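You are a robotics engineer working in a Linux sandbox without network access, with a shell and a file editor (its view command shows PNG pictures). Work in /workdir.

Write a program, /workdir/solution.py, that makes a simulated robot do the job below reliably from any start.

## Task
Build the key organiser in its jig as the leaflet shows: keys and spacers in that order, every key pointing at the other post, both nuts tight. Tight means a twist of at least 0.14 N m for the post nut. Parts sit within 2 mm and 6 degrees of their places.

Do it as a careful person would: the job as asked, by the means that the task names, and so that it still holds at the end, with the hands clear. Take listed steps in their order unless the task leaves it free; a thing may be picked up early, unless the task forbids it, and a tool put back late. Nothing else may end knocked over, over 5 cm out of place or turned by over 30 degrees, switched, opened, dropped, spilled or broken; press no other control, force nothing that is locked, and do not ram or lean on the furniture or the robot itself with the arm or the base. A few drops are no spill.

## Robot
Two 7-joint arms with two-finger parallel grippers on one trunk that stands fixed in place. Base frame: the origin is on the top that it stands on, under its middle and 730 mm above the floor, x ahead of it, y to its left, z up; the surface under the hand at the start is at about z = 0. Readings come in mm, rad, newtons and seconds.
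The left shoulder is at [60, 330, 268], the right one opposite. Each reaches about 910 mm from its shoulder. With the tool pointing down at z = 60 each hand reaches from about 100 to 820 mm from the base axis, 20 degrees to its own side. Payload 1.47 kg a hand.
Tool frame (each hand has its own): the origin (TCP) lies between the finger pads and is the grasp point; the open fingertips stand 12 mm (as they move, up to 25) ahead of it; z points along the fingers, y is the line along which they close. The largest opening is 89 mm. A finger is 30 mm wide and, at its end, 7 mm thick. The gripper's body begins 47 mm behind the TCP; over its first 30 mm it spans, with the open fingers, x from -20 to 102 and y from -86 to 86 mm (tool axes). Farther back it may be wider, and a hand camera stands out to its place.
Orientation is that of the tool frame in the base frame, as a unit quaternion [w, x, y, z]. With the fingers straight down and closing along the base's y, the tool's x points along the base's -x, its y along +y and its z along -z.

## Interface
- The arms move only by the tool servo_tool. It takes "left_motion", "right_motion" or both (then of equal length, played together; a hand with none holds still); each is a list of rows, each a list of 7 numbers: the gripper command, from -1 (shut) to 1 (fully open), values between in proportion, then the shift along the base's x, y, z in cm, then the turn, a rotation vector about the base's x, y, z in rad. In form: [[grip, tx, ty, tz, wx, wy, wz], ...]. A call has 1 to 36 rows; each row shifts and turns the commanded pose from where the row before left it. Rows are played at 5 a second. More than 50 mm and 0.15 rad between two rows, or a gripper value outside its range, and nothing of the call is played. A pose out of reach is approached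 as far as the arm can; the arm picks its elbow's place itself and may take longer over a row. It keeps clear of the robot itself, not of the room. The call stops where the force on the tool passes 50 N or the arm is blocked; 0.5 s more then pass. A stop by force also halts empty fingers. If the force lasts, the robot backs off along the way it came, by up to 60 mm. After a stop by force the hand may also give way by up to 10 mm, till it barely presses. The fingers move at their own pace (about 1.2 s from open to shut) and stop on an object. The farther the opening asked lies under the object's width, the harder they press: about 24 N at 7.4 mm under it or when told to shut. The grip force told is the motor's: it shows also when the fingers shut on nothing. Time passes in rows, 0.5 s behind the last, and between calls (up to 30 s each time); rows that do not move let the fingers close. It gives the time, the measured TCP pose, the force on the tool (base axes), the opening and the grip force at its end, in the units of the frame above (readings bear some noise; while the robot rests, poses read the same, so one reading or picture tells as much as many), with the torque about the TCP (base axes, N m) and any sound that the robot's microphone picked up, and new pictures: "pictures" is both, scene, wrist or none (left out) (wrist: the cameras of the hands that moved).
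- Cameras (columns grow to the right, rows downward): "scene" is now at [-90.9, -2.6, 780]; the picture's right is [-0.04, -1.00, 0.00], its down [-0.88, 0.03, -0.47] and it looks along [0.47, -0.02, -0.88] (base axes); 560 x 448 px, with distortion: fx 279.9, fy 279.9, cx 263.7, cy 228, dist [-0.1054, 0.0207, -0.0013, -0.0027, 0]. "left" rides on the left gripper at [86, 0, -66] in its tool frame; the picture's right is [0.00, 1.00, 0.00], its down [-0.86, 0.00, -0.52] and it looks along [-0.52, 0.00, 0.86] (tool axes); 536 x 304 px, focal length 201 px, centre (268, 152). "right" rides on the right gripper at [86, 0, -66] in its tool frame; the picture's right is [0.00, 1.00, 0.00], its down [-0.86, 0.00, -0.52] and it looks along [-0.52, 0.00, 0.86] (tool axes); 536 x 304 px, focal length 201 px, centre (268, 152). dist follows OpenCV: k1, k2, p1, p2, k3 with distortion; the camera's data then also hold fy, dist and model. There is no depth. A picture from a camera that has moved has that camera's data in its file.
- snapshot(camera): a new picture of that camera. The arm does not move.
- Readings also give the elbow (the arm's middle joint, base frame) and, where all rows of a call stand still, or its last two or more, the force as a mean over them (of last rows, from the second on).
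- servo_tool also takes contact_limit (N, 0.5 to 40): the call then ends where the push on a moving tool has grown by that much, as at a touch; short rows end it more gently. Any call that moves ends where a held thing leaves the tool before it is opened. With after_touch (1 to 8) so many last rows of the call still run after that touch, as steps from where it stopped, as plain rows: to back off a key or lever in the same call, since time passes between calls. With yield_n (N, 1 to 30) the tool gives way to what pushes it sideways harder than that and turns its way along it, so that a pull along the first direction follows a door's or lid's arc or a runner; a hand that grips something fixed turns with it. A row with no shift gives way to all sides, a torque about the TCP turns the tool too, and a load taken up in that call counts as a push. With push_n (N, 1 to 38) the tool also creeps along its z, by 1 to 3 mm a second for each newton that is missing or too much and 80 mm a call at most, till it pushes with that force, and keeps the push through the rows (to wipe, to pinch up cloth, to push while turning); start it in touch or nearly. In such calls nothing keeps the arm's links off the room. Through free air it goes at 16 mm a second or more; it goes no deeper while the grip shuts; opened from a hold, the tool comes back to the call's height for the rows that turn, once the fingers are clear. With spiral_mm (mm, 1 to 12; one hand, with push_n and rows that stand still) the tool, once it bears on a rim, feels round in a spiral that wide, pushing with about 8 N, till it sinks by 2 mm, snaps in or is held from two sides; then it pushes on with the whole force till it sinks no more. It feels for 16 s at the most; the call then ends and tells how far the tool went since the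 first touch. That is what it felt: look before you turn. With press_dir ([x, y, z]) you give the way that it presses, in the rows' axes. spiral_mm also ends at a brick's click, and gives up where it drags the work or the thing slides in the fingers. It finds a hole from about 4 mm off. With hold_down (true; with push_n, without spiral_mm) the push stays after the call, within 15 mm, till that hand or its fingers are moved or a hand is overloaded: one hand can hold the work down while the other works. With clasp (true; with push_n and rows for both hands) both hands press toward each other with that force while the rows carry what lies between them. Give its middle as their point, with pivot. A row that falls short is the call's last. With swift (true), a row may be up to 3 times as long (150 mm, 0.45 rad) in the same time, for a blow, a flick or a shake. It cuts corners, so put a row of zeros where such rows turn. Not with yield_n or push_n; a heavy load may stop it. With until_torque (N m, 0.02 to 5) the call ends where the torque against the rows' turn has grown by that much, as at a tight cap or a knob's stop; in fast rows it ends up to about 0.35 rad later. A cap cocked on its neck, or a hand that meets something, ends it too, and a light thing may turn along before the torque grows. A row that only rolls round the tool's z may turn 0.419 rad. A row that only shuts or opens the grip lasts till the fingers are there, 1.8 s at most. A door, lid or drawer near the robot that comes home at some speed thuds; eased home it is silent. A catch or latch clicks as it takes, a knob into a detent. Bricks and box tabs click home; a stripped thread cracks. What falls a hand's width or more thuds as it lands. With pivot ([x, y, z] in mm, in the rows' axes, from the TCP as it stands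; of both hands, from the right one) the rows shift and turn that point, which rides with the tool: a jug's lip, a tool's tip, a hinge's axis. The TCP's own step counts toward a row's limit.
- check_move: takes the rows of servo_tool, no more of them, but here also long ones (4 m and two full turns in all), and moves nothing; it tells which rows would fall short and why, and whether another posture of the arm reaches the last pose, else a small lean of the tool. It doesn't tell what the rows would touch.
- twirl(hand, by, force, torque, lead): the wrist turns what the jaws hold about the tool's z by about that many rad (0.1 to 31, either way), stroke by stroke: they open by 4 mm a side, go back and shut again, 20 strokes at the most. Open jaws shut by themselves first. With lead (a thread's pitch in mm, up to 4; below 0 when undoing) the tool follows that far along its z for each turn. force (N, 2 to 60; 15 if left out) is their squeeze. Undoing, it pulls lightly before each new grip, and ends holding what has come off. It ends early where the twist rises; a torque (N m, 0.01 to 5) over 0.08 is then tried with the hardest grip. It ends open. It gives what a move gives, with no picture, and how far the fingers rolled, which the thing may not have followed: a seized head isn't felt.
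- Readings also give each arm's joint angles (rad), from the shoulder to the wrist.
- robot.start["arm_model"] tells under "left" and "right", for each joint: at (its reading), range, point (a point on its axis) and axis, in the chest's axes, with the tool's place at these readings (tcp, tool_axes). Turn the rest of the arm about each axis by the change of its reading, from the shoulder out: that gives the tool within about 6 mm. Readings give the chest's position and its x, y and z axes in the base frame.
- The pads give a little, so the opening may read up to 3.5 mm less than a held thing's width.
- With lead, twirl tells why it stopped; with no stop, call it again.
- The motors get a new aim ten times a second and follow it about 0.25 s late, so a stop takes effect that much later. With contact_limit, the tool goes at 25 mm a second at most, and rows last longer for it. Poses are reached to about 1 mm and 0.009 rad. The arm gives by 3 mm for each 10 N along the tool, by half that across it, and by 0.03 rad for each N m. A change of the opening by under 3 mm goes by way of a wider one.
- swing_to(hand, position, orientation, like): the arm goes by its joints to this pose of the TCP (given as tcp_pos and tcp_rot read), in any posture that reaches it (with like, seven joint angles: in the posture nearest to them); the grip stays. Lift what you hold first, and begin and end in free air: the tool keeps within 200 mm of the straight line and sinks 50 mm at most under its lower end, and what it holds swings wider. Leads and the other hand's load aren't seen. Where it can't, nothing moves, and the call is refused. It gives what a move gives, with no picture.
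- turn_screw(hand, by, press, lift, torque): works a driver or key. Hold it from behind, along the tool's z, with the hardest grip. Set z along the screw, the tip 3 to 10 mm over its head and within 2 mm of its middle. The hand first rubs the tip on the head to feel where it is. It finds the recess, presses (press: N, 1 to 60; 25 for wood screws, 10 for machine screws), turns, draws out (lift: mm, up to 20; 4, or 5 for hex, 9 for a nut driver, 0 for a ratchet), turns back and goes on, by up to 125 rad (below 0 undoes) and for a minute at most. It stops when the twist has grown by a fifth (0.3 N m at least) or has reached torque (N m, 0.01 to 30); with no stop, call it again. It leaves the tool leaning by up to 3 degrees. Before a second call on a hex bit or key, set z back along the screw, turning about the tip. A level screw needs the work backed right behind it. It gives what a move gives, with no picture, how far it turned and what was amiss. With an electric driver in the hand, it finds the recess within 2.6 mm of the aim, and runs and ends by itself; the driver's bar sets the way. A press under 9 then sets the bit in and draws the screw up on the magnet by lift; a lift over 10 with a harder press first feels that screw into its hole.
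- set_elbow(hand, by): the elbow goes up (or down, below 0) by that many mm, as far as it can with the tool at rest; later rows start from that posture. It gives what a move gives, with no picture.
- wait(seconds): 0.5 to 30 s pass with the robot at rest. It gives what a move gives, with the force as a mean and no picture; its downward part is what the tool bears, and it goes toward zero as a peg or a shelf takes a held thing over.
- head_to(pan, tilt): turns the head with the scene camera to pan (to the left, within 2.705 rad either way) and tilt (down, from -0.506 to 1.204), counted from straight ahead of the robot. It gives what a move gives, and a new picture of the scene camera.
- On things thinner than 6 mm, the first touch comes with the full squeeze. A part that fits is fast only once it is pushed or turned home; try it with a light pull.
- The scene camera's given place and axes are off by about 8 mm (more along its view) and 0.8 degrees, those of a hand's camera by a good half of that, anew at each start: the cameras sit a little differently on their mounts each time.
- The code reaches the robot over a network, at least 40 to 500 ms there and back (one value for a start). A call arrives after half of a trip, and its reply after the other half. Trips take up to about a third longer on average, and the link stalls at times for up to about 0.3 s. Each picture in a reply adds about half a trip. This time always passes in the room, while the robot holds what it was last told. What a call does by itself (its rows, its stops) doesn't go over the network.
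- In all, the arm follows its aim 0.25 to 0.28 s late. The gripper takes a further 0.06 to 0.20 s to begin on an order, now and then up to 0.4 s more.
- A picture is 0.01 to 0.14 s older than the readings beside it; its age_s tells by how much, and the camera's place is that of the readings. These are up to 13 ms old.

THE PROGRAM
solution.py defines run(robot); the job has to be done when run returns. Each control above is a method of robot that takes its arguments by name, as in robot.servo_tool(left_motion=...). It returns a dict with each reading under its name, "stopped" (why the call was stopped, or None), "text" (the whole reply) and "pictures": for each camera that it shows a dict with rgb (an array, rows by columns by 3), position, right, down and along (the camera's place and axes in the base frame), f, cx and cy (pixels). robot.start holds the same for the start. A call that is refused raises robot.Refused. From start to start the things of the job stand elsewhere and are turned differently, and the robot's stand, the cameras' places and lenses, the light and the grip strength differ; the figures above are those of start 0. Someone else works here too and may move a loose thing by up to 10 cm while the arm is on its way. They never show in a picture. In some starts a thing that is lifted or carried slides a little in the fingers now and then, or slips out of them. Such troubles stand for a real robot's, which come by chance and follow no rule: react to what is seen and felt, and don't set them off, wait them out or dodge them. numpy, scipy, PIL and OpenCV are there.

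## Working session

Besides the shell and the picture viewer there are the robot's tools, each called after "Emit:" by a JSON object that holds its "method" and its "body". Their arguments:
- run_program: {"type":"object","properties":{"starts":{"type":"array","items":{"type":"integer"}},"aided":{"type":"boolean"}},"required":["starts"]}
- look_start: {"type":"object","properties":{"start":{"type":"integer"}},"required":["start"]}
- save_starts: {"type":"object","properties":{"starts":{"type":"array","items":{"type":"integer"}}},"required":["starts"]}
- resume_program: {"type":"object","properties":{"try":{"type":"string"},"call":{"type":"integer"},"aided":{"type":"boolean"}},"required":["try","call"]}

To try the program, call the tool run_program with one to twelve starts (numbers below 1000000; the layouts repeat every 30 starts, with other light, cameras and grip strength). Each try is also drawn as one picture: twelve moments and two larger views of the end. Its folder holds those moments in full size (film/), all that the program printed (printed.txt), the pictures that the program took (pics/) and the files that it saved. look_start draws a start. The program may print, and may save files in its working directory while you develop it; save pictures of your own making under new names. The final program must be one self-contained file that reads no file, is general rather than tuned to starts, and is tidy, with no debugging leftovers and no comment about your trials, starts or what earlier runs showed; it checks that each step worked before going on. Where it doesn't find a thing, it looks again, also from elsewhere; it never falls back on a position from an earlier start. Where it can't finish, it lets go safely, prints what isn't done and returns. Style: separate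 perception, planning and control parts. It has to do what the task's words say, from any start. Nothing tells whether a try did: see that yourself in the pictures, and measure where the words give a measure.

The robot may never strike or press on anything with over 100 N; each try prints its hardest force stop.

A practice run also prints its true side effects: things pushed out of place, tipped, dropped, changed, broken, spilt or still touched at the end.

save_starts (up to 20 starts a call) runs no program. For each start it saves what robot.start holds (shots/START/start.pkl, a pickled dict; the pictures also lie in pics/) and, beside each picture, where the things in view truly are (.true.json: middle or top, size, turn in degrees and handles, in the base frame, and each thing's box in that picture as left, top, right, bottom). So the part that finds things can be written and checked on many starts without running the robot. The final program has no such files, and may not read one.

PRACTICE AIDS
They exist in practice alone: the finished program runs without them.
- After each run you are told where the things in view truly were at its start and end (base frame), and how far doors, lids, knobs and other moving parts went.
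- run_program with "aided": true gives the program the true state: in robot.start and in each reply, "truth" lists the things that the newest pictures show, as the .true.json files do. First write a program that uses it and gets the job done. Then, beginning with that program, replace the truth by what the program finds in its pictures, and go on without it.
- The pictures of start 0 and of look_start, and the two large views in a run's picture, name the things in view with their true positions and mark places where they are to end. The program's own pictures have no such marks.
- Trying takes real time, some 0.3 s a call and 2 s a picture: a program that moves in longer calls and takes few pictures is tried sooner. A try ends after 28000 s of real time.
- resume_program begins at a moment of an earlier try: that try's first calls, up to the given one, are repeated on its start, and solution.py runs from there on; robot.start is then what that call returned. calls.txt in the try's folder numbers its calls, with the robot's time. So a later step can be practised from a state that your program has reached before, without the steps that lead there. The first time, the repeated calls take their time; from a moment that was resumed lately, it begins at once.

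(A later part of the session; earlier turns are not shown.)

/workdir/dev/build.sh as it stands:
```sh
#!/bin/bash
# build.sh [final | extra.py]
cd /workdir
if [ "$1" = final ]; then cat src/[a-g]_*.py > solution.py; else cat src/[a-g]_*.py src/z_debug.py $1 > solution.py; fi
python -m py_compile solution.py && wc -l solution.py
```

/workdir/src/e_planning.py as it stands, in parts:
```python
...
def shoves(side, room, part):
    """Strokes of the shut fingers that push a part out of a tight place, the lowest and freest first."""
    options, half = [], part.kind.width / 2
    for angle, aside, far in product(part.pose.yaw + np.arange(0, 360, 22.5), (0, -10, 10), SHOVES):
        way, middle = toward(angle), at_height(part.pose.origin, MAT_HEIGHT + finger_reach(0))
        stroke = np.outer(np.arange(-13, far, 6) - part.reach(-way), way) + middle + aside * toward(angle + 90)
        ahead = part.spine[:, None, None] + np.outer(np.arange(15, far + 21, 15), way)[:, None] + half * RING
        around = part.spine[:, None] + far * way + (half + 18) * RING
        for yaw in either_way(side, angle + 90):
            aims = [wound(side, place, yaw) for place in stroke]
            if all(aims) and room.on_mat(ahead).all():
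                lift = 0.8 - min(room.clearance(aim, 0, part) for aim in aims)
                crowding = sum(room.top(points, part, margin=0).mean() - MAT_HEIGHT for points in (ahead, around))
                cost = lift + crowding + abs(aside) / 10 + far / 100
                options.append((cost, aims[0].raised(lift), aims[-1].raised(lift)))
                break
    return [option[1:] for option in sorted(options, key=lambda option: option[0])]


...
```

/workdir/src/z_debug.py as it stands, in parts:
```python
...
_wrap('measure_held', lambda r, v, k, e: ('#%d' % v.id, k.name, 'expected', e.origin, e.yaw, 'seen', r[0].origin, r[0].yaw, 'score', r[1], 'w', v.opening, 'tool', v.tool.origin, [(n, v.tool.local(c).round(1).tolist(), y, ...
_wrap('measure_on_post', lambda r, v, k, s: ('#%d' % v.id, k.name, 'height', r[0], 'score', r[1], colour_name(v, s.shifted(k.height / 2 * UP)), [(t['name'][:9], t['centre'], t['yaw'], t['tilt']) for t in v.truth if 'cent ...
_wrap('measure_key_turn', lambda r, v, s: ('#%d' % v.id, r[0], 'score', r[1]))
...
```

```bash
cd /workdir; for s in 93 94; do echo == $s; cut -c1-230 runs/029_start$s/log.txt | grep -v "\] open\|apply\|follow_board\|find_parts\|find_strays #[0-9]* leather \[\]" | awk '/INJECT/{f=1} f' | sed 's/Aim(position=array//; s/organiser //g' | head -62; done
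```

```text
== 93
[ 148.3] INJECT drop cover 0.75 [272.6 -53.7 113.4]
[ 151.3] PRINT cover on both posts (layer 1): it slipped out of the left hand
[ 296.3] find_strays #32 leather [([268.0, -54.0, 33.0], np.float64(0.2))] (0s)
[ 296.3] find_strays #33 leather [([268.0, -61.0, 33.0], np.float64(0.13))] (0s)
[ 296.3] find_strays #34 leather [([268.0, -60.0, 29.0], np.float64(0.15))] (0s)
[ 296.3] find_strays #35 leather [([269.0, -20.0, 35.0], np.float64(0.07))] (0s)
[ 296.3] find_strays #36 leather [([267.0, -49.0, 32.0], np.float64(0.13))] (0s)
[ 296.3] find_strays #38 leather [([205.0, -53.0, 24.0], np.float64(0.06)), ([267.0, -63.0, 28.0], np.float64(0.05))] (0s)
[ 296.3] find_strays #41 leather [([297.0, -123.0, 47.0], np.float64(0.09))] (0s)
[ 296.3] find_strays #42 leather [([204.0, -53.0, 24.0], np.float64(0.06)), ([267.0, -47.0, 29.0], np.float64(0.05)), ([297.0, -123.0, 47.0], np.float64(0.06))] (0s)
[ 306.2] find_strays #32 leather [([268.0, -53.0, 33.0], np.float64(0.2))] (0s)
[ 306.2] find_strays #33 leather [([268.0, -61.0, 33.0], np.float64(0.13))] (0s)
[ 306.2] find_strays #34 leather [([268.0, -60.0, 29.0], np.float64(0.15))] (0s)
[ 306.2] find_strays #35 leather [([269.0, -20.0, 35.0], np.float64(0.07))] (0s)
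[ 306.2] find_strays #36 leather [([267.0, -49.0, 32.0], np.float64(0.13))] (0s)
[ 306.2] find_strays #38 leather [([205.0, -53.0, 24.0], np.float64(0.06)), ([267.0, -63.0, 28.0], np.float64(0.05))] (0s)
[ 306.2] find_strays #41 leather [([297.0, -123.0, 47.0], np.float64(0.09))] (0s)
[ 306.2] find_strays #42 leather [([204.0, -53.0, 24.0], np.float64(0.06)), ([268.0, -46.0, 29.0], np.float64(0.05)), ([297.0, -124.0, 47.0], np.float64(0.06))] (0s)
[ 306.2] find_strays #47 leather [([263.0, -49.0, 25.0], np.float64(0.13))] (0s)
[ 311.9] find_strays #32 leather [([268.0, -53.0, 33.0], np.float64(0.2))] (0s)
[ 311.9] find_strays #33 leather [([268.0, -61.0, 33.0], np.float64(0.13))] (0s)
[ 311.9] find_strays #34 leather [([268.0, -60.0, 29.0], np.float64(0.15))] (0s)
[ 311.9] find_strays #35 leather [([269.0, -20.0, 35.0], np.float64(0.07))] (0s)
[ 311.9] find_strays #36 leather [([267.0, -49.0, 32.0], np.float64(0.13))] (0s)
[ 311.9] find_strays #38 leather [([205.0, -53.0, 24.0], np.float64(0.06)), ([267.0, -63.0, 28.0], np.float64(0.05))] (0s)
[ 311.9] find_strays #41 leather [([297.0, -123.0, 47.0], np.float64(0.09))] (0s)
[ 311.9] find_strays #42 leather [([204.0, -53.0, 24.0], np.float64(0.06)), ([268.0, -46.0, 29.0], np.float64(0.05)), ([297.0, -124.0, 47.0], np.float64(0.06))] (0s)
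[ 311.9] find_strays #47 leather [([263.0, -49.0, 25.0], np.float64(0.13))] (0s)
[ 311.9] find_strays #48 leather [([268.0, -64.0, 33.0], np.float64(0.17))] (0s)
[ 322.3] find_strays #32 leather [([268.0, -53.0, 33.0], np.float64(0.2))] (0s)
[ 322.3] find_strays #33 leather [([268.0, -61.0, 33.0], np.float64(0.13))] (0s)
[ 322.3] find_strays #34 leather [([268.0, -60.0, 29.0], np.float64(0.15))] (0s)
[ 322.3] find_strays #35 leather [([269.0, -20.0, 35.0], np.float64(0.07))] (0s)
[ 322.3] find_strays #36 leather [([267.0, -49.0, 32.0], np.float64(0.13))] (0s)
[ 322.3] find_strays #38 leather [([205.0, -53.0, 24.0], np.float64(0.06)), ([267.0, -63.0, 28.0], np.float64(0.05))] (0s)
[ 322.3] find_strays #41 leather [([297.0, -123.0, 47.0], np.float64(0.09))] (0s)
[ 322.3] find_strays #42 leather [([204.0, -53.0, 24.0], np.float64(0.06)), ([268.0, -46.0, 29.0], np.float64(0.05)), ([297.0, -124.0, 47.0], np.float64(0.06))] (0s)
[ 322.3] find_strays #47 leather [([263.0, -49.0, 25.0], np.float64(0.13))] (0s)
[ 322.3] find_strays #48 leather [([268.0, -64.0, 33.0], np.float64(0.17))] (0s)
[ 322.3] find_strays #49 leather [([204.0, -54.0, 24.0], np.float64(0.17)), ([269.0, -65.0, 35.0], np.float64(0.17))] (0s)
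[ 327.9] find_strays #32 leather [([268.0, -53.0, 33.0], np.float64(0.2))] (0s)
[ 327.9] find_strays #33 leather [([268.0, -61.0, 33.0], np.float64(0.13))] (0s)
[ 327.9] find_strays #34 leather [([268.0, -60.0, 29.0], np.float64(0.15))] (0s)
[ 327.9] find_strays #35 leather [([269.0, -20.0, 35.0], np.float64(0.07))] (0s)
[ 327.9] find_strays #36 leather [([267.0, -49.0, 32.0], np.float64(0.13))] (0s)
[ 327.9] find_strays #38 leather [([205.0, -53.0, 24.0], np.float64(0.06)), ([267.0, -63.0, 28.0], np.float64(0.05))] (0s)
[ 327.9] find_strays #41 leather [([297.0, -123.0, 47.0], np.float64(0.09))] (0s)
[ 327.9] find_strays #42 leather [([204.0, -53.0, 24.0], np.float64(0.06)), ([268.0, -46.0, 29.0], np.float64(0.05)), ([297.0, -124.0, 47.0], np.float64(0.06))] (0s)
[ 327.9] find_strays #47 leather [([263.0, -49.0, 25.0], np.float64(0.13))] (0s)
[ 327.9] find_strays #48 leather [([268.0, -64.0, 33.0], np.float64(0.17))] (0s)
[ 327.9] find_strays #49 leather [([204.0, -54.0, 24.0], np.float64(0.17)), ([269.0, -65.0, 35.0], np.float64(0.17))] (0s)
[ 327.9] find_strays #50 leather [([206.0, -64.0, 24.0], np.float64(0.14)), ([267.0, -51.0, 31.0], np.float64(0.17))] (0s)
[ 333.5] PRINT cover on both posts (layer 1): no such part was found
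[ 456.1] shove cover [263.21 -55.88  24.  ] [([ 253.02, -118.85,   40.2 ]), yaw=np.float64(179.82848306004695), pitch=0.0)] [302.3 -56.8 101. ] (57s)
[ 546.5] find_strays #70 leather [([267.0, -14.0, 32.0], np.float64(0.11))] (0s)
[ 546.5] find_strays #71 leather [([269.0, -15.0, 35.0], np.float64(0.17))] (0s)
[ 546.5] find_strays #72 leather [([268.0, -5.0, 30.0], np.float64(0.14))] (0s)
[ 546.5] find_strays #73 leather [([267.0, -17.0, 31.0], np.float64(0.08))] (0s)
[ 546.5] find_strays #74 leather [([268.0, -3.0, 32.0], np.float64(0.09)), ([303.0, -115.0, 47.0], np.float64(0.17))] (0s)
[ 546.5] find_strays #76 leather [([204.0, -52.0, 24.0], np.float64(0.06))] (0s)
[ 546.5] find_strays #79 leather [([303.0, -124.0, 47.0], np.float64(0.09))] (0s)
[ 546.5] find_strays #80 leather [([204.0, -54.0, 24.0], np.float64(0.06)), ([296.0, -124.0, 47.0], np.float64(0.06))] (0s)
== 94
[ 149.7] INJECT drop cover 0.12 [264.7  46.3 113.9]
[ 153.0] PRINT cover on both posts (layer 1): it slipped out of the left hand
[ 208.6] measure_flat #31 cover [267.96  47.5   18.02] 89.87 up 1.0 score 0.6 [('co', [268.0, 46.0, 23.0], -91.0, 22)] (0s)
[ 223.5] shut_on False 18.1 [264.8  47.3  40.5] 90 0 [-6.8  0.3  2.9] 25.6 (6s)
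[ 225.6] PRINT cover on both posts (layer 1): the fingers did not get it
[ 257.4] PRINT the board has moved
[ 299.5] measure_flat #45 cover [270.56  29.75  -2.09] 89.92 up 1.0 score 0.22 [] (0s)
[ 317.7] shut_on False 18.0 [265.5  29.3  40.6] 90 0 [-10.8  -0.2   6.9] 26.5 (3s)
[ 319.8] PRINT cover on both posts (layer 1): the fingers did not get it
[ 468.5] measure_flat #72 cover [261.73  42.91  40.59] 89.52 up 1.0 score 0.25 [] (0s)
[ 480.6] shut_on False 6.1 [262.4  42.9  63.4] -90 0 [ 1.4 -0.5  2.6] 25.4 (2s)
[ 482.2] PRINT cover on both posts (layer 1): the fingers did not get it
[ 588.5] shove cover [269.52  45.39  24.  ] [([295.28, 104.09,  50.2 ]), yaw=np.float64(156.30551296433913), pitch=0.0)] [356.9  42.3  99.9] (54s)
[ 608.2] measure_flat #93 cover [249.68  -0.61  17.94] 93.76 up 1.0 score 0.67 [('co', [249.0, -2.0, 22.0], -86.0, 20)] (0s)
[ 615.7] shut_on True 31.0 [251.2 -20.5  40.5] 94 0 [-0.6 -0.1  0.7] 25.9 (2s)
[ 626.9] set_down 0.0 [-19.95   0.    22.56] [231.8 133.8 111.6] 35 (9s)
[ 633.8] measure_flat #95 cover [246.79 143.42  17.21] -145.44 up 1.0 score 0.77 [('co', [246.0, 143.0, 17.0], -145.0, 0)] (0s)
[ 643.1] shut_on True 31.9 [246.4 143.3  40.5] 35 0 [-0.5  0.2 -0.2] 26.3 (2s)
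[ 648.7] measure_held #97 cover expected [-0.36 -0.   23.29] 180.0 seen [ 0.33 -0.42 23.29] 179.86 score 0.63 w 31.9 tool [354.9  45.4 109.9] [('co', [0.4, -0.2, 23.9], -90.0, 0)] (0s)
[ 662.8] find_post True [ 0.32 -0.49 -3.09] [ 0.6 -1.2  0.1] (11s)
[ 666.7] slide_down True [-0.4  0.   2.8] (4s)
[ 669.6] measure_on_post #98 cover height 1.0 score 0.5 leather [('organiser', [353.0, 46.0, 41.0], -90.0, 0)] (0s)
[ 669.6] PRINT done: cover
[ 680.6] END real 717.42
```

```bash
cd /workdir; for s in 131 134; do echo == $s; cut -c1-210 runs/022_start$s/log.txt | grep "PRINT\|INJECT\|shove\|measure_flat\|recover" | grep -v "PRINT done" | sed 's/Aim(position=array//; s/organiser //g; s/np.float64//g' | awk '/INJECT drop/{c++} {print}' | awk -v s=$s '{l[NR]=$0} /no such part/{if(!f)f=NR; e=NR} END{for(i=f-8;i<=e+8;i++) if(i>0) print l[i]}' | head -50; done
```

```text
== 131
[ 630.1] PRINT spacer on the far post (layer 4): it slipped out of the right hand
[ 677.6] recover False (46s)
[ 685.8] measure_flat #81 spacer [ 349.67 -375.9    25.21] 0.0 up 1.0 score 0.35 [('key spacer', [350.0, -376.0, 25.0], -90.0, 0)] (0s)
[ 733.9] measure_flat #85 white key [350.29 143.49  25.17] -90.77 up 1.0 score 0.76 [] (0s)
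[ 860.9] shove spacer [ 373.77 -198.9    24.  ] [([ 349.27, -198.9 ,   63.6 ]), yaw=(-90.0), pitch=0.0)] [ 395.1 -198.5  115.1] (18s)
[ 881.5] shove spacer [ 373.77 -198.9    24.  ] [([ 351.14, -208.28,   63.6 ]), yaw=(-67.5), pitch=0.0)] [ 394.4 -191.1  114.1] (18s)
[ 903.0] shove spacer [ 373.77 -198.9    24.  ] [([ 356.45, -216.23,   63.6 ]), yaw=(-45.00000000000003), pitch=0.0)] [ 389.9 -182.8  114.4] (19s)
[ 927.5] shove spacer [ 373.77 -198.9    24.  ] [([ 391.1 , -181.58,   63.6 ]), yaw=(-45.000000000000014), pitch=0.0)] [ 357.4 -215.7  115.6] (21s)
[ 930.4] PRINT spacer on the post by the ring (layer 5): no such part was found
[1088.1] shove spacer [ 374.   -198.7    24.37] [([ 374. , -174.2,   63.6]), yaw=(2.842170943040401e-14), pitch=0.0)] [ 374.2 -219.9  114.8] (24s)
[1113.0] shove spacer [ 374.   -198.7    24.37] [([ 364.62, -176.07,   63.6 ]), yaw=(-157.49999999999997), pitch=0.0)] [ 383.  -218.1  115.5] (20s)
[1136.5] shove spacer [ 373.96 -198.42   24.  ] [([ 383.33, -175.79,   63.6 ]), yaw=(-22.49999999999999), pitch=0.0)] [ 366.  -218.4  113.8] (19s)
[1162.4] shove spacer [ 373.96 -198.42   24.  ] [([ 356.63, -181.1 ,   63.6 ]), yaw=(-135.00000000000006), pitch=0.0)] [ 390.8 -214.1  115.1] (22s)
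[1195.3] shove spacer [ 373.96 -198.42   24.  ] [([ 351.32, -189.05,   63.6 ]), yaw=(-112.49999999999997), pitch=0.0)] [ 394.1 -207.2  113.5] (23s)
[1198.3] PRINT spacer on the post by the ring (layer 5): no such part was found
[1352.3] shove spacer [ 373.91 -199.3    24.  ] [([ 349.41, -199.3 ,   63.6 ]), yaw=(90.0), pitch=0.0)] [ 394.9 -198.4  113.4] (18s)
[1373.3] shove spacer [ 292.97 -268.67   24.  ] [([ 268.47, -268.67,   40.2 ]), yaw=(90.0), pitch=0.0)] [ 314.9 -268.   114. ] (18s)
[1399.2] shove spacer [ 373.48 -198.98   24.  ] [([ 350.84, -208.35,   63.6 ]), yaw=(112.5), pitch=0.0)] [ 395.  -189.7  114.7] (23s)
[1428.1] shove spacer [ 292.97 -268.67   24.  ] [([ 283.6, -291.3,   40.2]), yaw=(157.5), pitch=0.0)] [ 301.  -248.   115.3] (26s)
[1460.5] shove spacer [ 373.48 -198.98   24.  ] [([ 356.15, -216.3 ,   63.6 ]), yaw=(135.0), pitch=0.0)] [ 389.9 -183.9  114.4] (28s)
[1468.2] measure_flat #168 spacer [ 372.24 -198.61   19.57] 0.0 up 1.0 score 0.06 [('key spacer', [374.0, -200.0, 26.0], -105.0, 60)] (0s)
[1468.2] PRINT spacer on the post by the ring (layer 5): no such part was found
[1627.8] shove spacer [ 373.87 -198.16   24.37] [([ 364.5 , -220.79,   63.6 ]), yaw=(-22.499999999999986), pitch=0.0)] [ 382.5 -176.9  114.6] (24s)
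[1659.5] shove spacer [ 332.83 -266.59   24.  ] [([ 308.33, -266.59,   40.2 ]), yaw=(-90.0), pitch=0.0)] [ 323.  -266.7  114.2] (16s)
[1685.6] shove spacer [ 332.83 -266.59   24.  ] [([ 310.2 , -275.97,   40.2 ]), yaw=(-67.49999999999999), pitch=0.0)] [ 336.2 -265.2  113.4] (23s)
[1708.8] shove spacer [ 332.83 -266.59   24.  ] [([ 322.83, -291.09,   40.2 ]), yaw=(-180.0), pitch=0.0)] [ 323.1 -245.4  114.4] (20s)
[1713.5] PRINT spacer on the post by the ring (layer 5): no such part was found
[1856.9] shove spacer [ 374.16 -198.99   24.  ] [([ 398.55, -188.74,   63.6 ]), yaw=(-45.00000000000003), pitch=0.0)] [ 364.7 -222.7  114.4] (20s)
[1883.7] shove spacer [ 373.73 -198.48   24.  ] [([ 349.23, -208.48,   63.6 ]), yaw=(-90.00000000000001), pitch=0.0)] [ 394.9 -207.5  112.7] (24s)
[1914.4] shove spacer [ 362.85 -264.53   24.  ] [([ 338.35, -264.53,   40.2 ]), yaw=(-90.0), pitch=0.0)] [ 342.9 -265.1  114.3] (17s)
[1937.4] shove spacer [ 362.85 -264.53   24.  ] [([ 340.22, -273.91,   40.2 ]), yaw=(-67.49999999999997), pitch=0.0)] [ 350.1 -269.   114.2] (20s)
[1940.2] PRINT spacer on the post by the ring (layer 5): no such part was found
[2095.5] shove spacer [ 374.41 -199.19   24.  ] [([ 398.8 , -188.94,   47.6 ]), yaw=(134.99999999999997), pitch=0.0)] [ 364.8 -222.3  114.2] (23s)
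[2103.4] measure_flat #251 spacer [ 369.74 -205.55   17.54] 0.0 up 1.0 score 0.46 [('key spacer', [370.0, -206.0, 17.0], -93.0, 0)] (0s)
[2161.2] measure_flat #255 cover [ 255.2  -103.21   25.14] 90.05 up 1.0 score 0.77 [('co', [255.0, -104.0, 25.0], -90.0, 0)] (0s)
[2217.0] INJECT push 20.11 [ 9.8 -0.4  1.1]
[2259.6] PRINT nut on the post by the ring (layer 7): its hole did not go over the post
[2287.3] PRINT the board has moved
[2330.7] INJECT drop nut 0.47 [282.7 -65.4 113.7]
[2333.9] PRINT nut on the post by the ring (layer 7): it slipped out of the right hand
== 134
[ 331.9] measure_flat #42 spacer [ 300.44 -220.99   24.79] 0.0 up 1.0 score 0.37 [('key spacer', [300.0, -221.0, 25.0], -90.0, 0)] (0s)
[ 370.5] measure_flat #46 green key [239.47 292.73  24.65] -90.52 up 1.0 score 0.56 [('house key', [240.0, 278.0, 25.0], -90.0, 0)] (0s)
[ 384.5] INJECT drop key 0.76 [281.6  46.1 113.4]
[ 388.1] PRINT green key on the post by the ring (layer 4): it slipped out of the left hand
[ 433.7] recover False (45s)
[ 548.3] measure_flat #75 green key [261.36  58.54  33.12] 96.33 up -1.0 score 0.26 [] (0s)
[ 566.1] PRINT green key on the post by the ring (layer 4): the fingers did not get it
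[ 616.4] shove green key [262.38  57.47  24.  ] [([252.38,  31.97,  40.2 ]), yaw=(180.0), pitch=0.0)] [251.9  79.3 113.8] (21s)
[ 734.9] PRINT green key on the post by the ring (layer 4): no such part was found
[ 867.9] shove green key [260.77 -83.81  24.  ] [([250.77, -58.31,  40.2 ]), yaw=(0.0), pitch=0.0)] [ 251.2 -104.8  114.2] (20s)
[ 896.7] shove green key [260.77 -83.81  24.  ] [([ 250.77, -109.31,   40.2 ]), yaw=(-180.0), pitch=0.0)] [250.7 -62.8 114.2] (21s)
[ 920.4] shove green key [260.77 -83.81  24.  ] [([260.77, -58.31,  63.6 ]), yaw=(1.4210854715202004e-14), pitch=0.0)] [ 260.9 -105.3  113.9] (17s)
[ 944.5] shove green key [260.77 -83.81  24.  ] [([318.27, -83.81,  63.6 ]), yaw=(-90.0), pitch=0.0)] [272.3 -83.5 115.1] (18s)
[ 978.3] shove green key [260.77 -83.81  24.  ] [([251.01, -60.25,  63.6 ]), yaw=(-157.49999999999997), pitch=0.0)] [ 268.6 -103.3  113.8] (20s)
[ 980.8] PRINT green key on the post by the ring (layer 4): no such part was found
[1137.7] shove green key [322.82 -98.79  24.  ] [([380.32, -98.79,  47.6 ]), yaw=(89.99999999999997), pitch=0.0)] [333.6 -99.  114.4] (20s)
[1163.5] shove green key [ 271.18 -104.23   24.1 ] [([ 243.8 , -103.71,   40.2 ]), yaw=(67.50000000000001), pitch=0.0)] [ 286.5 -120.4  114.4] (22s)
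[1185.9] shove green key [315.22 -72.61  47.4 ] [([289.72, -72.61,  63.6 ]), yaw=(90.0), pitch=0.0)] [335.8 -71.6 113.8] (18s)
[1190.0] PRINT green key on the post by the ring (layer 4): no such part was found
[1328.6] shove green key [262.53  99.93  24.  ] [([237.03,  99.93,  40.2 ]), yaw=(90.0), pitch=0.0)] [268.3  99.4 114. ] (21s)
[1342.2] measure_flat #189 green key [291.6  103.52  16.57] 123.77 up 1.0 score 0.56 [('house key', [284.0, 116.0, 17.0], 124.0, 0)] (0s)
[1384.0] measure_flat #194 spacer [ 360.48 -303.86   25.26] 0.0 up 1.0 score 0.36 [('key spacer', [360.0, -304.0, 25.0], -90.0, 0)] (0s)
[1425.9] measure_flat #200 white key [299.49 243.03  24.84] -90.73 up 1.0 score 0.76 [] (0s)
[1470.4] INJECT push 19.43 [ 7.4 -1.4  1.4]
[1477.9] measure_flat #205 spacer [ 282.41 -275.38   23.85] 0.0 up 1.0 score 0.4 [('key spacer', [282.0, -275.0, 25.0], -91.0, 0)] (0s)
[1489.8] INJECT drop spacer 0.16 [ 284.5 -237.5  114. ]
[1494.2] PRINT spacer on the post by the ring (layer 5): it slipped out of the right hand
[1520.5] PRINT the board has moved
[1535.7] recover False (41s)
[1634.8] shove spacer [ 287.49 -236.15   24.  ] [([ 311.99, -246.15,   40.2 ]), yaw=(-89.99999999999999), pitch=0.0)] [ 265.  -246.1  113.5] (16s)
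[1643.2] measure_flat #236 spacer [ 247.44 -223.31   17.76] 0.0 up 1.0 score 0.49 [('key spacer', [247.0, -224.0, 17.0], -75.0, 0)] (0s)
[1701.8] measure_flat #240 cover [190.4   -1.93  25.18] 89.28 up 1.0 score 0.78 [('co', [191.0, -2.0, 25.0], -91.0, 0)] (0s)
[1714.9] INJECT drop cover 0.62 [246.8  -3.  114.8]
[1717.4] PRINT cover on both posts (layer 6): it slipped out of the left hand
[1758.1] recover False (40s)
[1871.1] PRINT cover on both posts (layer 6): no such part was found
[2030.7] shove cover [249.56  -0.47  28.86] [([186.56,  -0.47,  50.2 ]), yaw=(90.00000000000001), pitch=0.0)] [234.1  -0.9 114.5] (18s)
[2048.2] PRINT cover on both posts (layer 6): the fingers met something on their way down
[2176.8] shove cover [288.8  -65.09  47.4 ] [([229.16, -51.21,  63.6 ]), yaw=(-112.5), pitch=0.0)] [240.3 -56.3 113.7] (14s)
[2193.6] shove cover [244.18  -8.33  24.  ] [([234.1 , -71.32,  40.2 ]), yaw=(-0.07371997492691662), pitch=0.0)] [233.2 -71.2 112.6] (12s)
[2200.6] measure_flat #325 cover [241.02  -4.23  16.84] 90.05 up 1.0 score 0.6 [('co', [241.0, -4.0, 17.0], -90.0, 0)] (0s)
[2200.6] PRINT cover on both posts (layer 6): the right hand can't get at it
[2227.7] PRINT the board has moved
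[2266.2] shove cover [244.4   -4.31  24.  ] [([234.23, -67.28,  40.2 ]), yaw=(179.84288452916644), pitch=0.0)] [233.  -20.9 113.3] (18s)
```

```bash
cd /workdir; sed -i 's/np.arange(0, 360, 22.5), (0, -10, 10), SHOVES)/np.arange(0, 360, 22.5), (0, -9, 9, -15, 15), SHOVES)/' src/e_planning.py; grep -n "SHOVES)" src/e_planning.py; python dev/lint.py; dev/build.sh dev/x_trouble.py
```

```text
233:    for angle, aside, far in product(part.pose.yaw + np.arange(0, 360, 22.5), (0, -9, 9, -15, 15), SHOVES):
long lines []
1992 solution.py
```

Emit:
{"method": "run_program", "body": {"starts": [122,124,126,128,131,133,134,136,137,139,140,141], "aided": true}}

```text
start 122: the program ran to its end; ended at 1751 s after 1011 calls; force stops 0; side effects: none; picture: runs/030_start122/film.png
truly, at the start (base frame, mm): house key middle [410.0, 328.0, 25.0], turned -90.0 degrees; key spacer middle [410.0, -144.0, 25.0], turned -90.0 degrees; house key middle [290.0, 228.0, 25.0], turned -90.0 degrees; key spacer middle [410.0, -199.0, 25.0], turned -90.0 degrees; house key middle [410.0, 228.0, 25.0], turned -90.0 degrees; key spacer middle [410.0, -254.0, 25.0], turned -90.0 degrees; house key middle [290.0, 328.0, 25.0], turned -90.0 degrees; key spacer middle [350.0, -171.0, 25.0], turned -90.0 degrees; house key middle [350.0, 278.0, 25.0], turned -90.0 degrees; key spacer middle [350.0, -226.0, 25.0], turned -90.0 degrees; organiser cover middle [255.0, 46.0, 25.0], turned -90.0 degrees; post nut middle [160.0, -153.0, 5.0], turned -165.0 degrees; organiser back middle [345.0, 29.0, 52.0], turned -90.0 degrees; key organiser work board middle [350.0, 46.0, 19.0], turned -90.0 degrees; key organiser leaflet middle [625.0, 8.0, 133.0], turned -89.0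 degrees
truly, at the end (base frame, mm): organiser cover middle [339.0, 46.0, 61.0], turned -91.0 degrees; post nut middle [338.0, 14.0, 68.0], turned 83.0 degrees; post nut middle [338.0, 78.0, 68.0], turned 7.0 degrees
[181] spacer on the post by the ring (layer 1): it slipped out of the right hand
[507] green key on the post by the ring (layer 4): it slipped out of the left hand
[819] white key on the far post (layer 5): its hole did not go over the post
[846] the board has moved
[996] cover on both posts (layer 6): it slipped out of the left hand

start 124: the program ran to its end; ended at 1418 s after 810 calls; force stops 0; side effects: none; picture: runs/030_start124/film.png
truly, at the start (base frame, mm): house key middle [410.0, 328.0, 25.0], turned -90.0 degrees; key spacer middle [410.0, -144.0, 25.0], turned -90.0 degrees; house key middle [290.0, 228.0, 25.0], turned -90.0 degrees; key spacer middle [410.0, -199.0, 25.0], turned -90.0 degrees; house key middle [410.0, 228.0, 25.0], turned -90.0 degrees; key spacer middle [410.0, -254.0, 25.0], turned -90.0 degrees; house key middle [290.0, 328.0, 25.0], turned -90.0 degrees; key spacer middle [350.0, -171.0, 25.0], turned -90.0 degrees; house key middle [350.0, 278.0, 25.0], turned -90.0 degrees; key spacer middle [350.0, -226.0, 25.0], turned -90.0 degrees; organiser cover middle [255.0, 46.0, 25.0], turned -90.0 degrees; post nut middle [261.0, -98.0, 20.0], turned -76.0 degrees; post nut middle [182.0, -195.0, 5.0], turned 153.0 degrees; organiser back middle [345.0, 29.0, 52.0], turned -90.0 degrees; key organiser work board middle [350.0, 46.0, 19.0], turned -90.0 degrees; key organiser leaflet middle [630.0, 64.0, 133.0], turned -92.0 degrees
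truly, at the end (base frame, mm): organiser cover middle [333.0, 46.0, 61.0], turned -90.0 degrees; post nut middle [333.0, 15.0, 68.0], turned -176.0 degrees; post nut middle [333.0, 79.0, 68.0], turned -73.0 degrees
[328] spacer on the post by the ring (layer 3): it slipped out of the right hand
[433] green key on the post by the ring (layer 4): it slipped out of the left hand
[799] nut on the post by the ring (layer 7): it slipped out of the right hand
[825] the board has moved

start 126: the program ran to its end; ended at 1247 s after 576 calls; force stops 0; side effects: none; picture: runs/030_start126/film.png
truly, at the start (base frame, mm): house key middle [410.0, 178.0, 25.0], turned -90.0 degrees; key spacer middle [410.0, -294.0, 25.0], turned -90.0 degrees; house key middle [290.0, 78.0, 25.0], turned -90.0 degrees; key spacer middle [410.0, -349.0, 25.0], turned -90.0 degrees; house key middle [410.0, 78.0, 25.0], turned -90.0 degrees; key spacer middle [410.0, -404.0, 25.0], turned -90.0 degrees; house key middle [290.0, 178.0, 25.0], turned -90.0 degrees; key spacer middle [350.0, -321.0, 25.0], turned -90.0 degrees; house key middle [350.0, 128.0, 25.0], turned -90.0 degrees; key spacer middle [350.0, -376.0, 25.0], turned -90.0 degrees; organiser cover middle [255.0, -104.0, 25.0], turned -90.0 degrees; post nut middle [190.0, -302.0, 5.0], turned -41.0 degrees; post nut middle [242.0, -356.0, 20.0], turned 58.0 degrees; organiser back middle [345.0, -121.0, 52.0], turned -90.0 degrees; key organiser work board middle [350.0, -104.0, 19.0], turned -90.0 degrees; key organiser leaflet middle [628.0, -83.0, 133.0], turned -90.0 degrees
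truly, at the end (base frame, mm): house key middle [385.0, 107.0, 17.0], turned -108.0 degrees; key spacer middle [410.0, -294.0, 25.0], turned -90.0 degrees; house key middle [290.0, 78.0, 25.0], turned -90.0 degrees; key spacer middle [410.0, -349.0, 25.0], turned -90.0 degrees; house key middle [410.0, 78.0, 25.0], turned -90.0 degrees; key spacer middle [410.0, -404.0, 25.0], turned -90.0 degrees; house key middle [290.0, 178.0, 25.0], turned -90.0 degrees; key spacer middle [350.0, -321.0, 25.0], turned -90.0 degrees; house key middle [350.0, 128.0, 25.0], turned -90.0 degrees; key spacer middle [350.0, -376.0, 25.0], turned -90.0 degrees; organiser cover middle [255.0, -104.0, 25.0], turned -90.0 degrees; post nut middle [190.0, -302.0, 5.0], turned -41.0 degrees; post nut middle [242.0, -356.0, 20.0], turned 58.0 degrees; label feeder middle [246.0, 711.0, 38.0], turned -90.0 degrees; organiser back middle [345.0, -121.0, 52.0], turned -90.0 degrees; key organiser work board middle [350.0, -104.0, 19.0], turned -90.0 degrees
[150] red key on the far post (layer 1): it slipped out of the left hand
[1242] stopped: it did not work in several tries
[1242] not done: put the red key on the far post (layer 1); put the spacer on the post by the ring (layer 1); put the blue key on the post by the ring (layer 2); put the spacer on the far post (layer 2); put the yellow key on the far post (layer 3); put the spacer on the post by the ring (layer 3); put the green key on the post by the ring (layer 4); put the spacer on the far post (layer 4); put the white key on the far post (layer 5); put the spacer on the post by the ring (layer 5); line up the keys; put the cover on both posts (layer 6); put the nut on the post by the ring (layer 7); put the nut on the far post (layer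 7); tighten the nut on the post by the ring (layer 7); tighten the nut on the far post (layer 7)

start 128: the program ran to its end; ended at 1461 s after 732 calls; force stops 0; side effects: none; picture: runs/030_start128/film.png
truly, at the start (base frame, mm): house key middle [410.0, 178.0, 25.0], turned -90.0 degrees; key spacer middle [410.0, -294.0, 25.0], turned -90.0 degrees; house key middle [290.0, 78.0, 25.0], turned -90.0 degrees; key spacer middle [410.0, -349.0, 25.0], turned -90.0 degrees; house key middle [410.0, 78.0, 25.0], turned -90.0 degrees; key spacer middle [410.0, -404.0, 25.0], turned -90.0 degrees; house key middle [290.0, 178.0, 25.0], turned -90.0 degrees; key spacer middle [350.0, -321.0, 25.0], turned -90.0 degrees; house key middle [350.0, 128.0, 25.0], turned -90.0 degrees; key spacer middle [350.0, -376.0, 25.0], turned -90.0 degrees; organiser cover middle [255.0, -104.0, 25.0], turned -90.0 degrees; post nut middle [299.0, -321.0, 20.0], turned -56.0 degrees; post nut middle [297.0, -373.0, 20.0], turned 30.0 degrees; key organiser leaflet middle [625.0, -104.0, 133.0], turned -90.0 degrees; organiser back middle [345.0, -121.0, 52.0], turned -90.0 degrees; key organiser work board middle [350.0, -104.0, 19.0], turned -90.0 degrees
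truly, at the end (base frame, mm): organiser cover middle [345.0, -104.0, 61.0], turned -91.0 degrees; post nut middle [344.0, -136.0, 68.0], turned -105.0 degrees; post nut middle [345.0, -72.0, 68.0], turned -28.0 degrees; label feeder middle [246.0, 711.0, 38.0], turned -90.0 degrees; organiser back middle [344.0, -121.0, 51.0], turned -90.0 degrees; key fob box middle [30.0, 674.0, 11.0], turned 1.0 degrees; key organiser work board middle [349.0, -104.0, 19.0], turned -90.0 degrees
[629] white key on the far post (layer 5): it slipped out of the left hand
[754] spacer on the post by the ring (layer 5): it slipped out of the right hand
[955] nut on the post by the ring (layer 7): it slipped out of the right hand

start 131: the program ran to its end; ended at 1507 s after 749 calls; force stops 0; side effects: none; picture: runs/030_start131/film.png
truly, at the start (base frame, mm): house key middle [410.0, 178.0, 25.0], turned -90.0 degrees; key spacer middle [410.0, -294.0, 25.0], turned -90.0 degrees; house key middle [290.0, 78.0, 25.0], turned -90.0 degrees; key spacer middle [410.0, -349.0, 25.0], turned -90.0 degrees; house key middle [410.0, 78.0, 25.0], turned -90.0 degrees; key spacer middle [410.0, -404.0, 25.0], turned -90.0 degrees; house key middle [290.0, 178.0, 25.0], turned -90.0 degrees; key spacer middle [350.0, -321.0, 25.0], turned -90.0 degrees; house key middle [350.0, 128.0, 25.0], turned -90.0 degrees; key spacer middle [350.0, -376.0, 25.0], turned -90.0 degrees; organiser cover middle [255.0, -104.0, 25.0], turned -90.0 degrees; post nut middle [301.0, -268.0, 20.0], turned 151.0 degrees; post nut middle [201.0, -339.0, 20.0], turned 166.0 degrees; organiser back middle [345.0, -121.0, 52.0], turned -90.0 degrees; key organiser work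 board middle [350.0, -104.0, 19.0], turned -90.0 degrees; key organiser leaflet middle [620.0, -117.0, 133.0], turned -88.0 degrees
truly, at the end (base frame, mm): organiser cover middle [339.0, -104.0, 61.0], turned -90.0 degrees; post nut middle [338.0, -72.0, 68.0], turned 129.0 degrees; post nut middle [338.0, -136.0, 68.0], turned -109.0 degrees; label feeder middle [246.0, 711.0, 38.0], turned -90.0 degrees; organiser back middle [338.0, -121.0, 51.0], turned -90.0 degrees; key fob box middle [30.0, 674.0, 11.0], turned 1.0 degrees; key organiser work board middle [343.0, -104.0, 19.0], turned -90.0 degrees
[288] blue key on the post by the ring (layer 2): it slipped out of the left hand
[325] the board has moved
[729] spacer on the post by the ring (layer 5): it slipped out of the right hand
[928] nut on the post by the ring (layer 7): it slipped out of the right hand

start 133: the program ran to its end; ended at 1319 s after 737 calls; force stops 0; side effects: none; picture: runs/030_start133/film.png
truly, at the start (base frame, mm): house key middle [410.0, 328.0, 25.0], turned -90.0 degrees; key spacer middle [410.0, -144.0, 25.0], turned -90.0 degrees; house key middle [290.0, 228.0, 25.0], turned -90.0 degrees; key spacer middle [410.0, -199.0, 25.0], turned -90.0 degrees; house key middle [410.0, 228.0, 25.0], turned -90.0 degrees; key spacer middle [410.0, -254.0, 25.0], turned -90.0 degrees; house key middle [290.0, 328.0, 25.0], turned -90.0 degrees; key spacer middle [350.0, -171.0, 25.0], turned -90.0 degrees; house key middle [350.0, 278.0, 25.0], turned -90.0 degrees; key spacer middle [350.0, -226.0, 25.0], turned -90.0 degrees; organiser cover middle [255.0, 46.0, 25.0], turned -90.0 degrees; post nut middle [245.0, -129.0, 20.0], turned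 -103.0 degrees; post nut middle [187.0, -228.0, 10.0], turned 89.0 degrees; organiser back middle [345.0, 29.0, 52.0], turned -90.0 degrees; key organiser leaflet middle [625.0, 65.0, 133.0], turned -91.0 degrees; key organiser work board middle [350.0, 46.0, 19.0], turned -90.0 degrees
truly, at the end (base frame, mm): organiser cover middle [344.0, 46.0, 61.0], turned -90.0 degrees; post nut middle [344.0, 14.0, 68.0], turned -137.0 degrees; post nut middle [343.0, 78.0, 68.0], turned 76.0 degrees
[293] yellow key on the far post (layer 3): it slipped out of the left hand
[465] spacer on the far post (layer 4): it slipped out of the right hand
[661] cover on both posts (layer 6): it slipped out of the left hand
[686] the board has moved

start 134: the program ran to its end; ended at 1656 s after 963 calls; force stops 1, the hardest at 50 N; side effects: none; picture: runs/030_start134/film.png
truly, at the start (base frame, mm): house key middle [360.0, 278.0, 25.0], turned -90.0 degrees; key spacer middle [360.0, -194.0, 25.0], turned -90.0 degrees; house key middle [240.0, 178.0, 25.0], turned -90.0 degrees; key spacer middle [360.0, -249.0, 25.0], turned -90.0 degrees; house key middle [360.0, 178.0, 25.0], turned -90.0 degrees; key spacer middle [360.0, -304.0, 25.0], turned -90.0 degrees; house key middle [240.0, 278.0, 25.0], turned -90.0 degrees; key spacer middle [300.0, -221.0, 25.0], turned -90.0 degrees; house key middle [300.0, 228.0, 25.0], turned -90.0 degrees; key spacer middle [300.0, -276.0, 25.0], turned -90.0 degrees; organiser cover middle [205.0, -4.0, 25.0], turned -90.0 degrees; post nut middle [114.0, -168.0, 10.0], turned 89.0 degrees; post nut middle [248.0, -293.0, 20.0], turned 178.0 degrees; key organiser leaflet middle [569.0, 72.0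, 133.0], turned -91.0 degrees; organiser back middle [295.0, -21.0, 52.0], turned -90.0 degrees; key organiser work board middle [300.0, -4.0, 19.0], turned -90.0 degrees
truly, at the end (base frame, mm): organiser cover middle [291.0, -3.0, 61.0], turned -90.0 degrees; post nut middle [291.0, -36.0, 68.0], turned -64.0 degrees; post nut middle [291.0, 28.0, 68.0], turned 144.0 degrees; label feeder middle [196.0, 811.0, 38.0], turned -90.0 degrees
[130] red key on the far post (layer 1): it slipped out of the left hand
[710] spacer on the far post (layer 4): it slipped out of the right hand
[923] spacer on the post by the ring (layer 5): its hole did not go over the post
[948] the board has moved
[1035] cover on both posts (layer 6): it slipped out of the left hand
[1135] nut on the post by the ring (layer 7): it slipped out of the right hand

start 136: the program ran to its end; ended at 1408 s after 773 calls; force stops 0; side effects: none; picture: runs/030_start136/film.png
truly, at the start (base frame, mm): house key middle [360.0, 278.0, 25.0], turned -90.0 degrees; key spacer middle [360.0, -194.0, 25.0], turned -90.0 degrees; house key middle [240.0, 178.0, 25.0], turned -90.0 degrees; key spacer middle [360.0, -249.0, 25.0], turned -90.0 degrees; house key middle [360.0, 178.0, 25.0], turned -90.0 degrees; key spacer middle [360.0, -304.0, 25.0], turned -90.0 degrees; house key middle [240.0, 278.0, 25.0], turned -90.0 degrees; key spacer middle [300.0, -221.0, 25.0], turned -90.0 degrees; house key middle [300.0, 228.0, 25.0], turned -90.0 degrees; key spacer middle [300.0, -276.0, 25.0], turned -90.0 degrees; organiser cover middle [205.0, -4.0, 25.0], turned -90.0 degrees; post nut middle [249.0, -174.0, 20.0], turned 45.0 degrees; post nut middle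 [204.0, -293.0, 20.0], turned -61.0 degrees; key organiser leaflet middle [574.0, 34.0, 133.0], turned -90.0 degrees; organiser back middle [295.0, -21.0, 52.0], turned -90.0 degrees; key organiser work board middle [300.0, -4.0, 19.0], turned -90.0 degrees
truly, at the end (base frame, mm): organiser cover middle [283.0, -3.0, 61.0], turned -90.0 degrees; post nut middle [282.0, -35.0, 68.0], turned -3.0 degrees; post nut middle [282.0, 29.0, 68.0], turned 3.0 degrees; label feeder middle [196.0, 811.0, 38.0], turned -90.0 degrees
[236] blue key on the post by the ring (layer 2): it slipped out of the left hand
[663] spacer on the post by the ring (layer 5): it slipped out of the right hand
[689] the board has moved
[867] nut on the post by the ring (layer 7): it slipped out of the right hand

start 137: the program ran to its end; ended at 1419 s after 762 calls; force stops 0; side effects: none; picture: runs/030_start137/film.png
truly, at the start (base frame, mm): house key middle [410.0, 228.0, 25.0], turned -90.0 degrees; key spacer middle [410.0, -244.0, 25.0], turned -90.0 degrees; house key middle [290.0, 128.0, 25.0], turned -90.0 degrees; key spacer middle [410.0, -299.0, 25.0], turned -90.0 degrees; house key middle [410.0, 128.0, 25.0], turned -90.0 degrees; key spacer middle [410.0, -354.0, 25.0], turned -90.0 degrees; house key middle [290.0, 228.0, 25.0], turned -90.0 degrees; key spacer middle [350.0, -271.0, 25.0], turned -90.0 degrees; house key middle [350.0, 178.0, 25.0], turned -90.0 degrees; key spacer middle [350.0, -326.0, 25.0], turned -90.0 degrees; organiser cover middle [255.0, -54.0, 25.0], turned -90.0 degrees; post nut middle [259.0, -157.0, 20.0], turned -54.0 degrees; post nut middle [236.0, -306.0, 20.0], turned 45.0 degrees; organiser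 back middle [345.0, -71.0, 52.0], turned -90.0 degrees; key organiser work board middle [350.0, -54.0, 19.0], turned -90.0 degrees; key organiser leaflet middle [628.0, -86.0, 133.0], turned -90.0 degrees
truly, at the end (base frame, mm): organiser cover middle [346.0, -54.0, 61.0], turned -90.0 degrees; post nut middle [345.0, -86.0, 68.0], turned 33.0 degrees; post nut middle [345.0, -22.0, 68.0], turned 0.0 degrees; label feeder middle [246.0, 761.0, 38.0], turned -90.0 degrees; key fob box middle [30.0, 724.0, 11.0], turned 1.0 degrees; organiser back middle [345.0, -71.0, 51.0], turned -89.0 degrees
[188] spacer on the post by the ring (layer 1): it slipped out of the right hand
[494] green key on the post by the ring (layer 4): it slipped out of the left hand
[871] nut on the post by the ring (layer 7): it slipped out of the right hand

start 139: the program ran to its end; ended at 1548 s after 933 calls; force stops 0; side effects: none; picture: runs/030_start139/film.png
truly, at the start (base frame, mm): house key middle [410.0, 228.0, 25.0], turned -90.0 degrees; key spacer middle [410.0, -244.0, 25.0], turned -90.0 degrees; house key middle [290.0, 128.0, 25.0], turned -90.0 degrees; key spacer middle [410.0, -299.0, 25.0], turned -90.0 degrees; house key middle [410.0, 128.0, 25.0], turned -90.0 degrees; key spacer middle [410.0, -354.0, 25.0], turned -90.0 degrees; house key middle [290.0, 228.0, 25.0], turned -90.0 degrees; key spacer middle [350.0, -271.0, 25.0], turned -90.0 degrees; house key middle [350.0, 178.0, 25.0], turned -90.0 degrees; key spacer middle [350.0, -326.0, 25.0], turned -90.0 degrees; organiser cover middle [255.0, -54.0, 25.0], turned -90.0 degrees; post nut middle [251.0, -219.0, 20.0], turned 139.0 degrees; post nut middle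 [177.0, -292.0, 5.0], turned 8.0 degrees; organiser back middle [345.0, -71.0, 52.0], turned -90.0 degrees; key organiser work board middle [350.0, -54.0, 19.0], turned -90.0 degrees; key organiser leaflet middle [630.0, -37.0, 133.0], turned -92.0 degrees
truly, at the end (base frame, mm): organiser cover middle [334.0, -54.0, 61.0], turned -91.0 degrees; post nut middle [333.0, -85.0, 68.0], turned 83.0 degrees; post nut middle [335.0, -21.0, 68.0], turned 123.0 degrees; label feeder middle [246.0, 761.0, 38.0], turned -90.0 degrees; key fob box middle [30.0, 724.0, 11.0], turned 1.0 degrees; organiser back middle [333.0, -70.0, 51.0], turned -91.0 degrees
[129] red key on the far post (layer 1): it slipped out of the left hand
[386] spacer on the far post (layer 2): it slipped out of the right hand
[765] white key on the far post (layer 5): its hole did not go over the post
[790] the board has moved
[966] nut on the post by the ring (layer 7): it slipped out of the right hand

start 140: the program ran to its end; ended at 1348 s after 694 calls; force stops 0; side effects: none; picture: runs/030_start140/film.png
truly, at the start (base frame, mm): house key middle [410.0, 228.0, 25.0], turned -90.0 degrees; key spacer middle [410.0, -244.0, 25.0], turned -90.0 degrees; house key middle [290.0, 128.0, 25.0], turned -90.0 degrees; key spacer middle [410.0, -299.0, 25.0], turned -90.0 degrees; house key middle [410.0, 128.0, 25.0], turned -90.0 degrees; key spacer middle [410.0, -354.0, 25.0], turned -90.0 degrees; house key middle [290.0, 228.0, 25.0], turned -90.0 degrees; key spacer middle [350.0, -271.0, 25.0], turned -90.0 degrees; house key middle [350.0, 178.0, 25.0], turned -90.0 degrees; key spacer middle [350.0, -326.0, 25.0], turned -90.0 degrees; organiser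 cover middle [255.0, -54.0, 25.0], turned -90.0 degrees; post nut middle [332.0, -221.0, 20.0], turned -106.0 degrees; post nut middle [262.0, -312.0, 20.0], turned -79.0 degrees; organiser back middle [345.0, -71.0, 52.0], turned -90.0 degrees; key organiser work board middle [350.0, -54.0, 19.0], turned -90.0 degrees; key organiser leaflet middle [625.0, -100.0, 133.0], turned -90.0 degrees
truly, at the end (base frame, mm): organiser cover middle [346.0, -54.0, 61.0], turned -90.0 degrees; post nut middle [345.0, -21.0, 68.0], turned -137.0 degrees; post nut middle [345.0, -85.0, 68.0], turned -127.0 degrees; label feeder middle [246.0, 761.0, 38.0], turned -90.0 degrees; key fob box middle [30.0, 724.0, 11.0], turned 1.0 degrees; organiser back middle [345.0, -71.0, 51.0], turned -90.0 degrees
[380] green key on the post by the ring (layer 4): it slipped out of the left hand
[656] spacer on the post by the ring (layer 5): it slipped out of the right hand
[846] nut on the post by the ring (layer 7): it slipped out of the right hand

start 141: the program ran to its end; ended at 1957 s after 1040 calls; force stops 0; side effects: none; picture: runs/030_start141/film.png
truly, at the start (base frame, mm): house key middle [360.0, 278.0, 25.0], turned -90.0 degrees; key spacer middle [360.0, -194.0, 25.0], turned -90.0 degrees; house key middle [240.0, 178.0, 25.0], turned -90.0 degrees; key spacer middle [360.0, -249.0, 25.0], turned -90.0 degrees; house key middle [360.0, 178.0, 25.0], turned -90.0 degrees; key spacer middle [360.0, -304.0, 25.0], turned -90.0 degrees; house key middle [240.0, 278.0, 25.0], turned -90.0 degrees; key spacer middle [300.0, -221.0, 25.0], turned -90.0 degrees; house key middle [300.0, 228.0, 25.0], turned -90.0 degrees; key spacer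 middle [300.0, -276.0, 25.0], turned -90.0 degrees; organiser cover middle [205.0, -4.0, 25.0], turned -90.0 degrees; post nut middle [198.0, -125.0, 20.0], turned -23.0 degrees; post nut middle [211.0, -241.0, 20.0], turned -180.0 degrees; key organiser leaflet middle [581.0, -55.0, 133.0], turned -92.0 degrees; organiser back middle [295.0, -21.0, 52.0], turned -90.0 degrees; key organiser work board middle [300.0, -4.0, 19.0], turned -90.0 degrees
truly, at the end (base frame, mm): organiser cover middle [296.0, -4.0, 61.0], turned -90.0 degrees; post nut middle [295.0, -36.0, 68.0], turned -66.0 degrees; post nut middle [295.0, 28.0, 68.0], turned 149.0 degrees; label feeder middle [196.0, 811.0, 38.0], turned -90.0 degrees
[176] spacer on the post by the ring (layer 1): it slipped out of the right hand
[453] green key on the post by the ring (layer 4): it slipped out of the left hand
[683] green key on the post by the ring (layer 4): the fingers did not get it
[745] green key on the post by the ring (layer 4): the fingers did not get it
[841] green key on the post by the ring (layer 4): the fingers did not get it
[1025] green key on the post by the ring (layer 4): no such part was found
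[1643] nut on the far post (layer 7): it slipped out of the right hand
```

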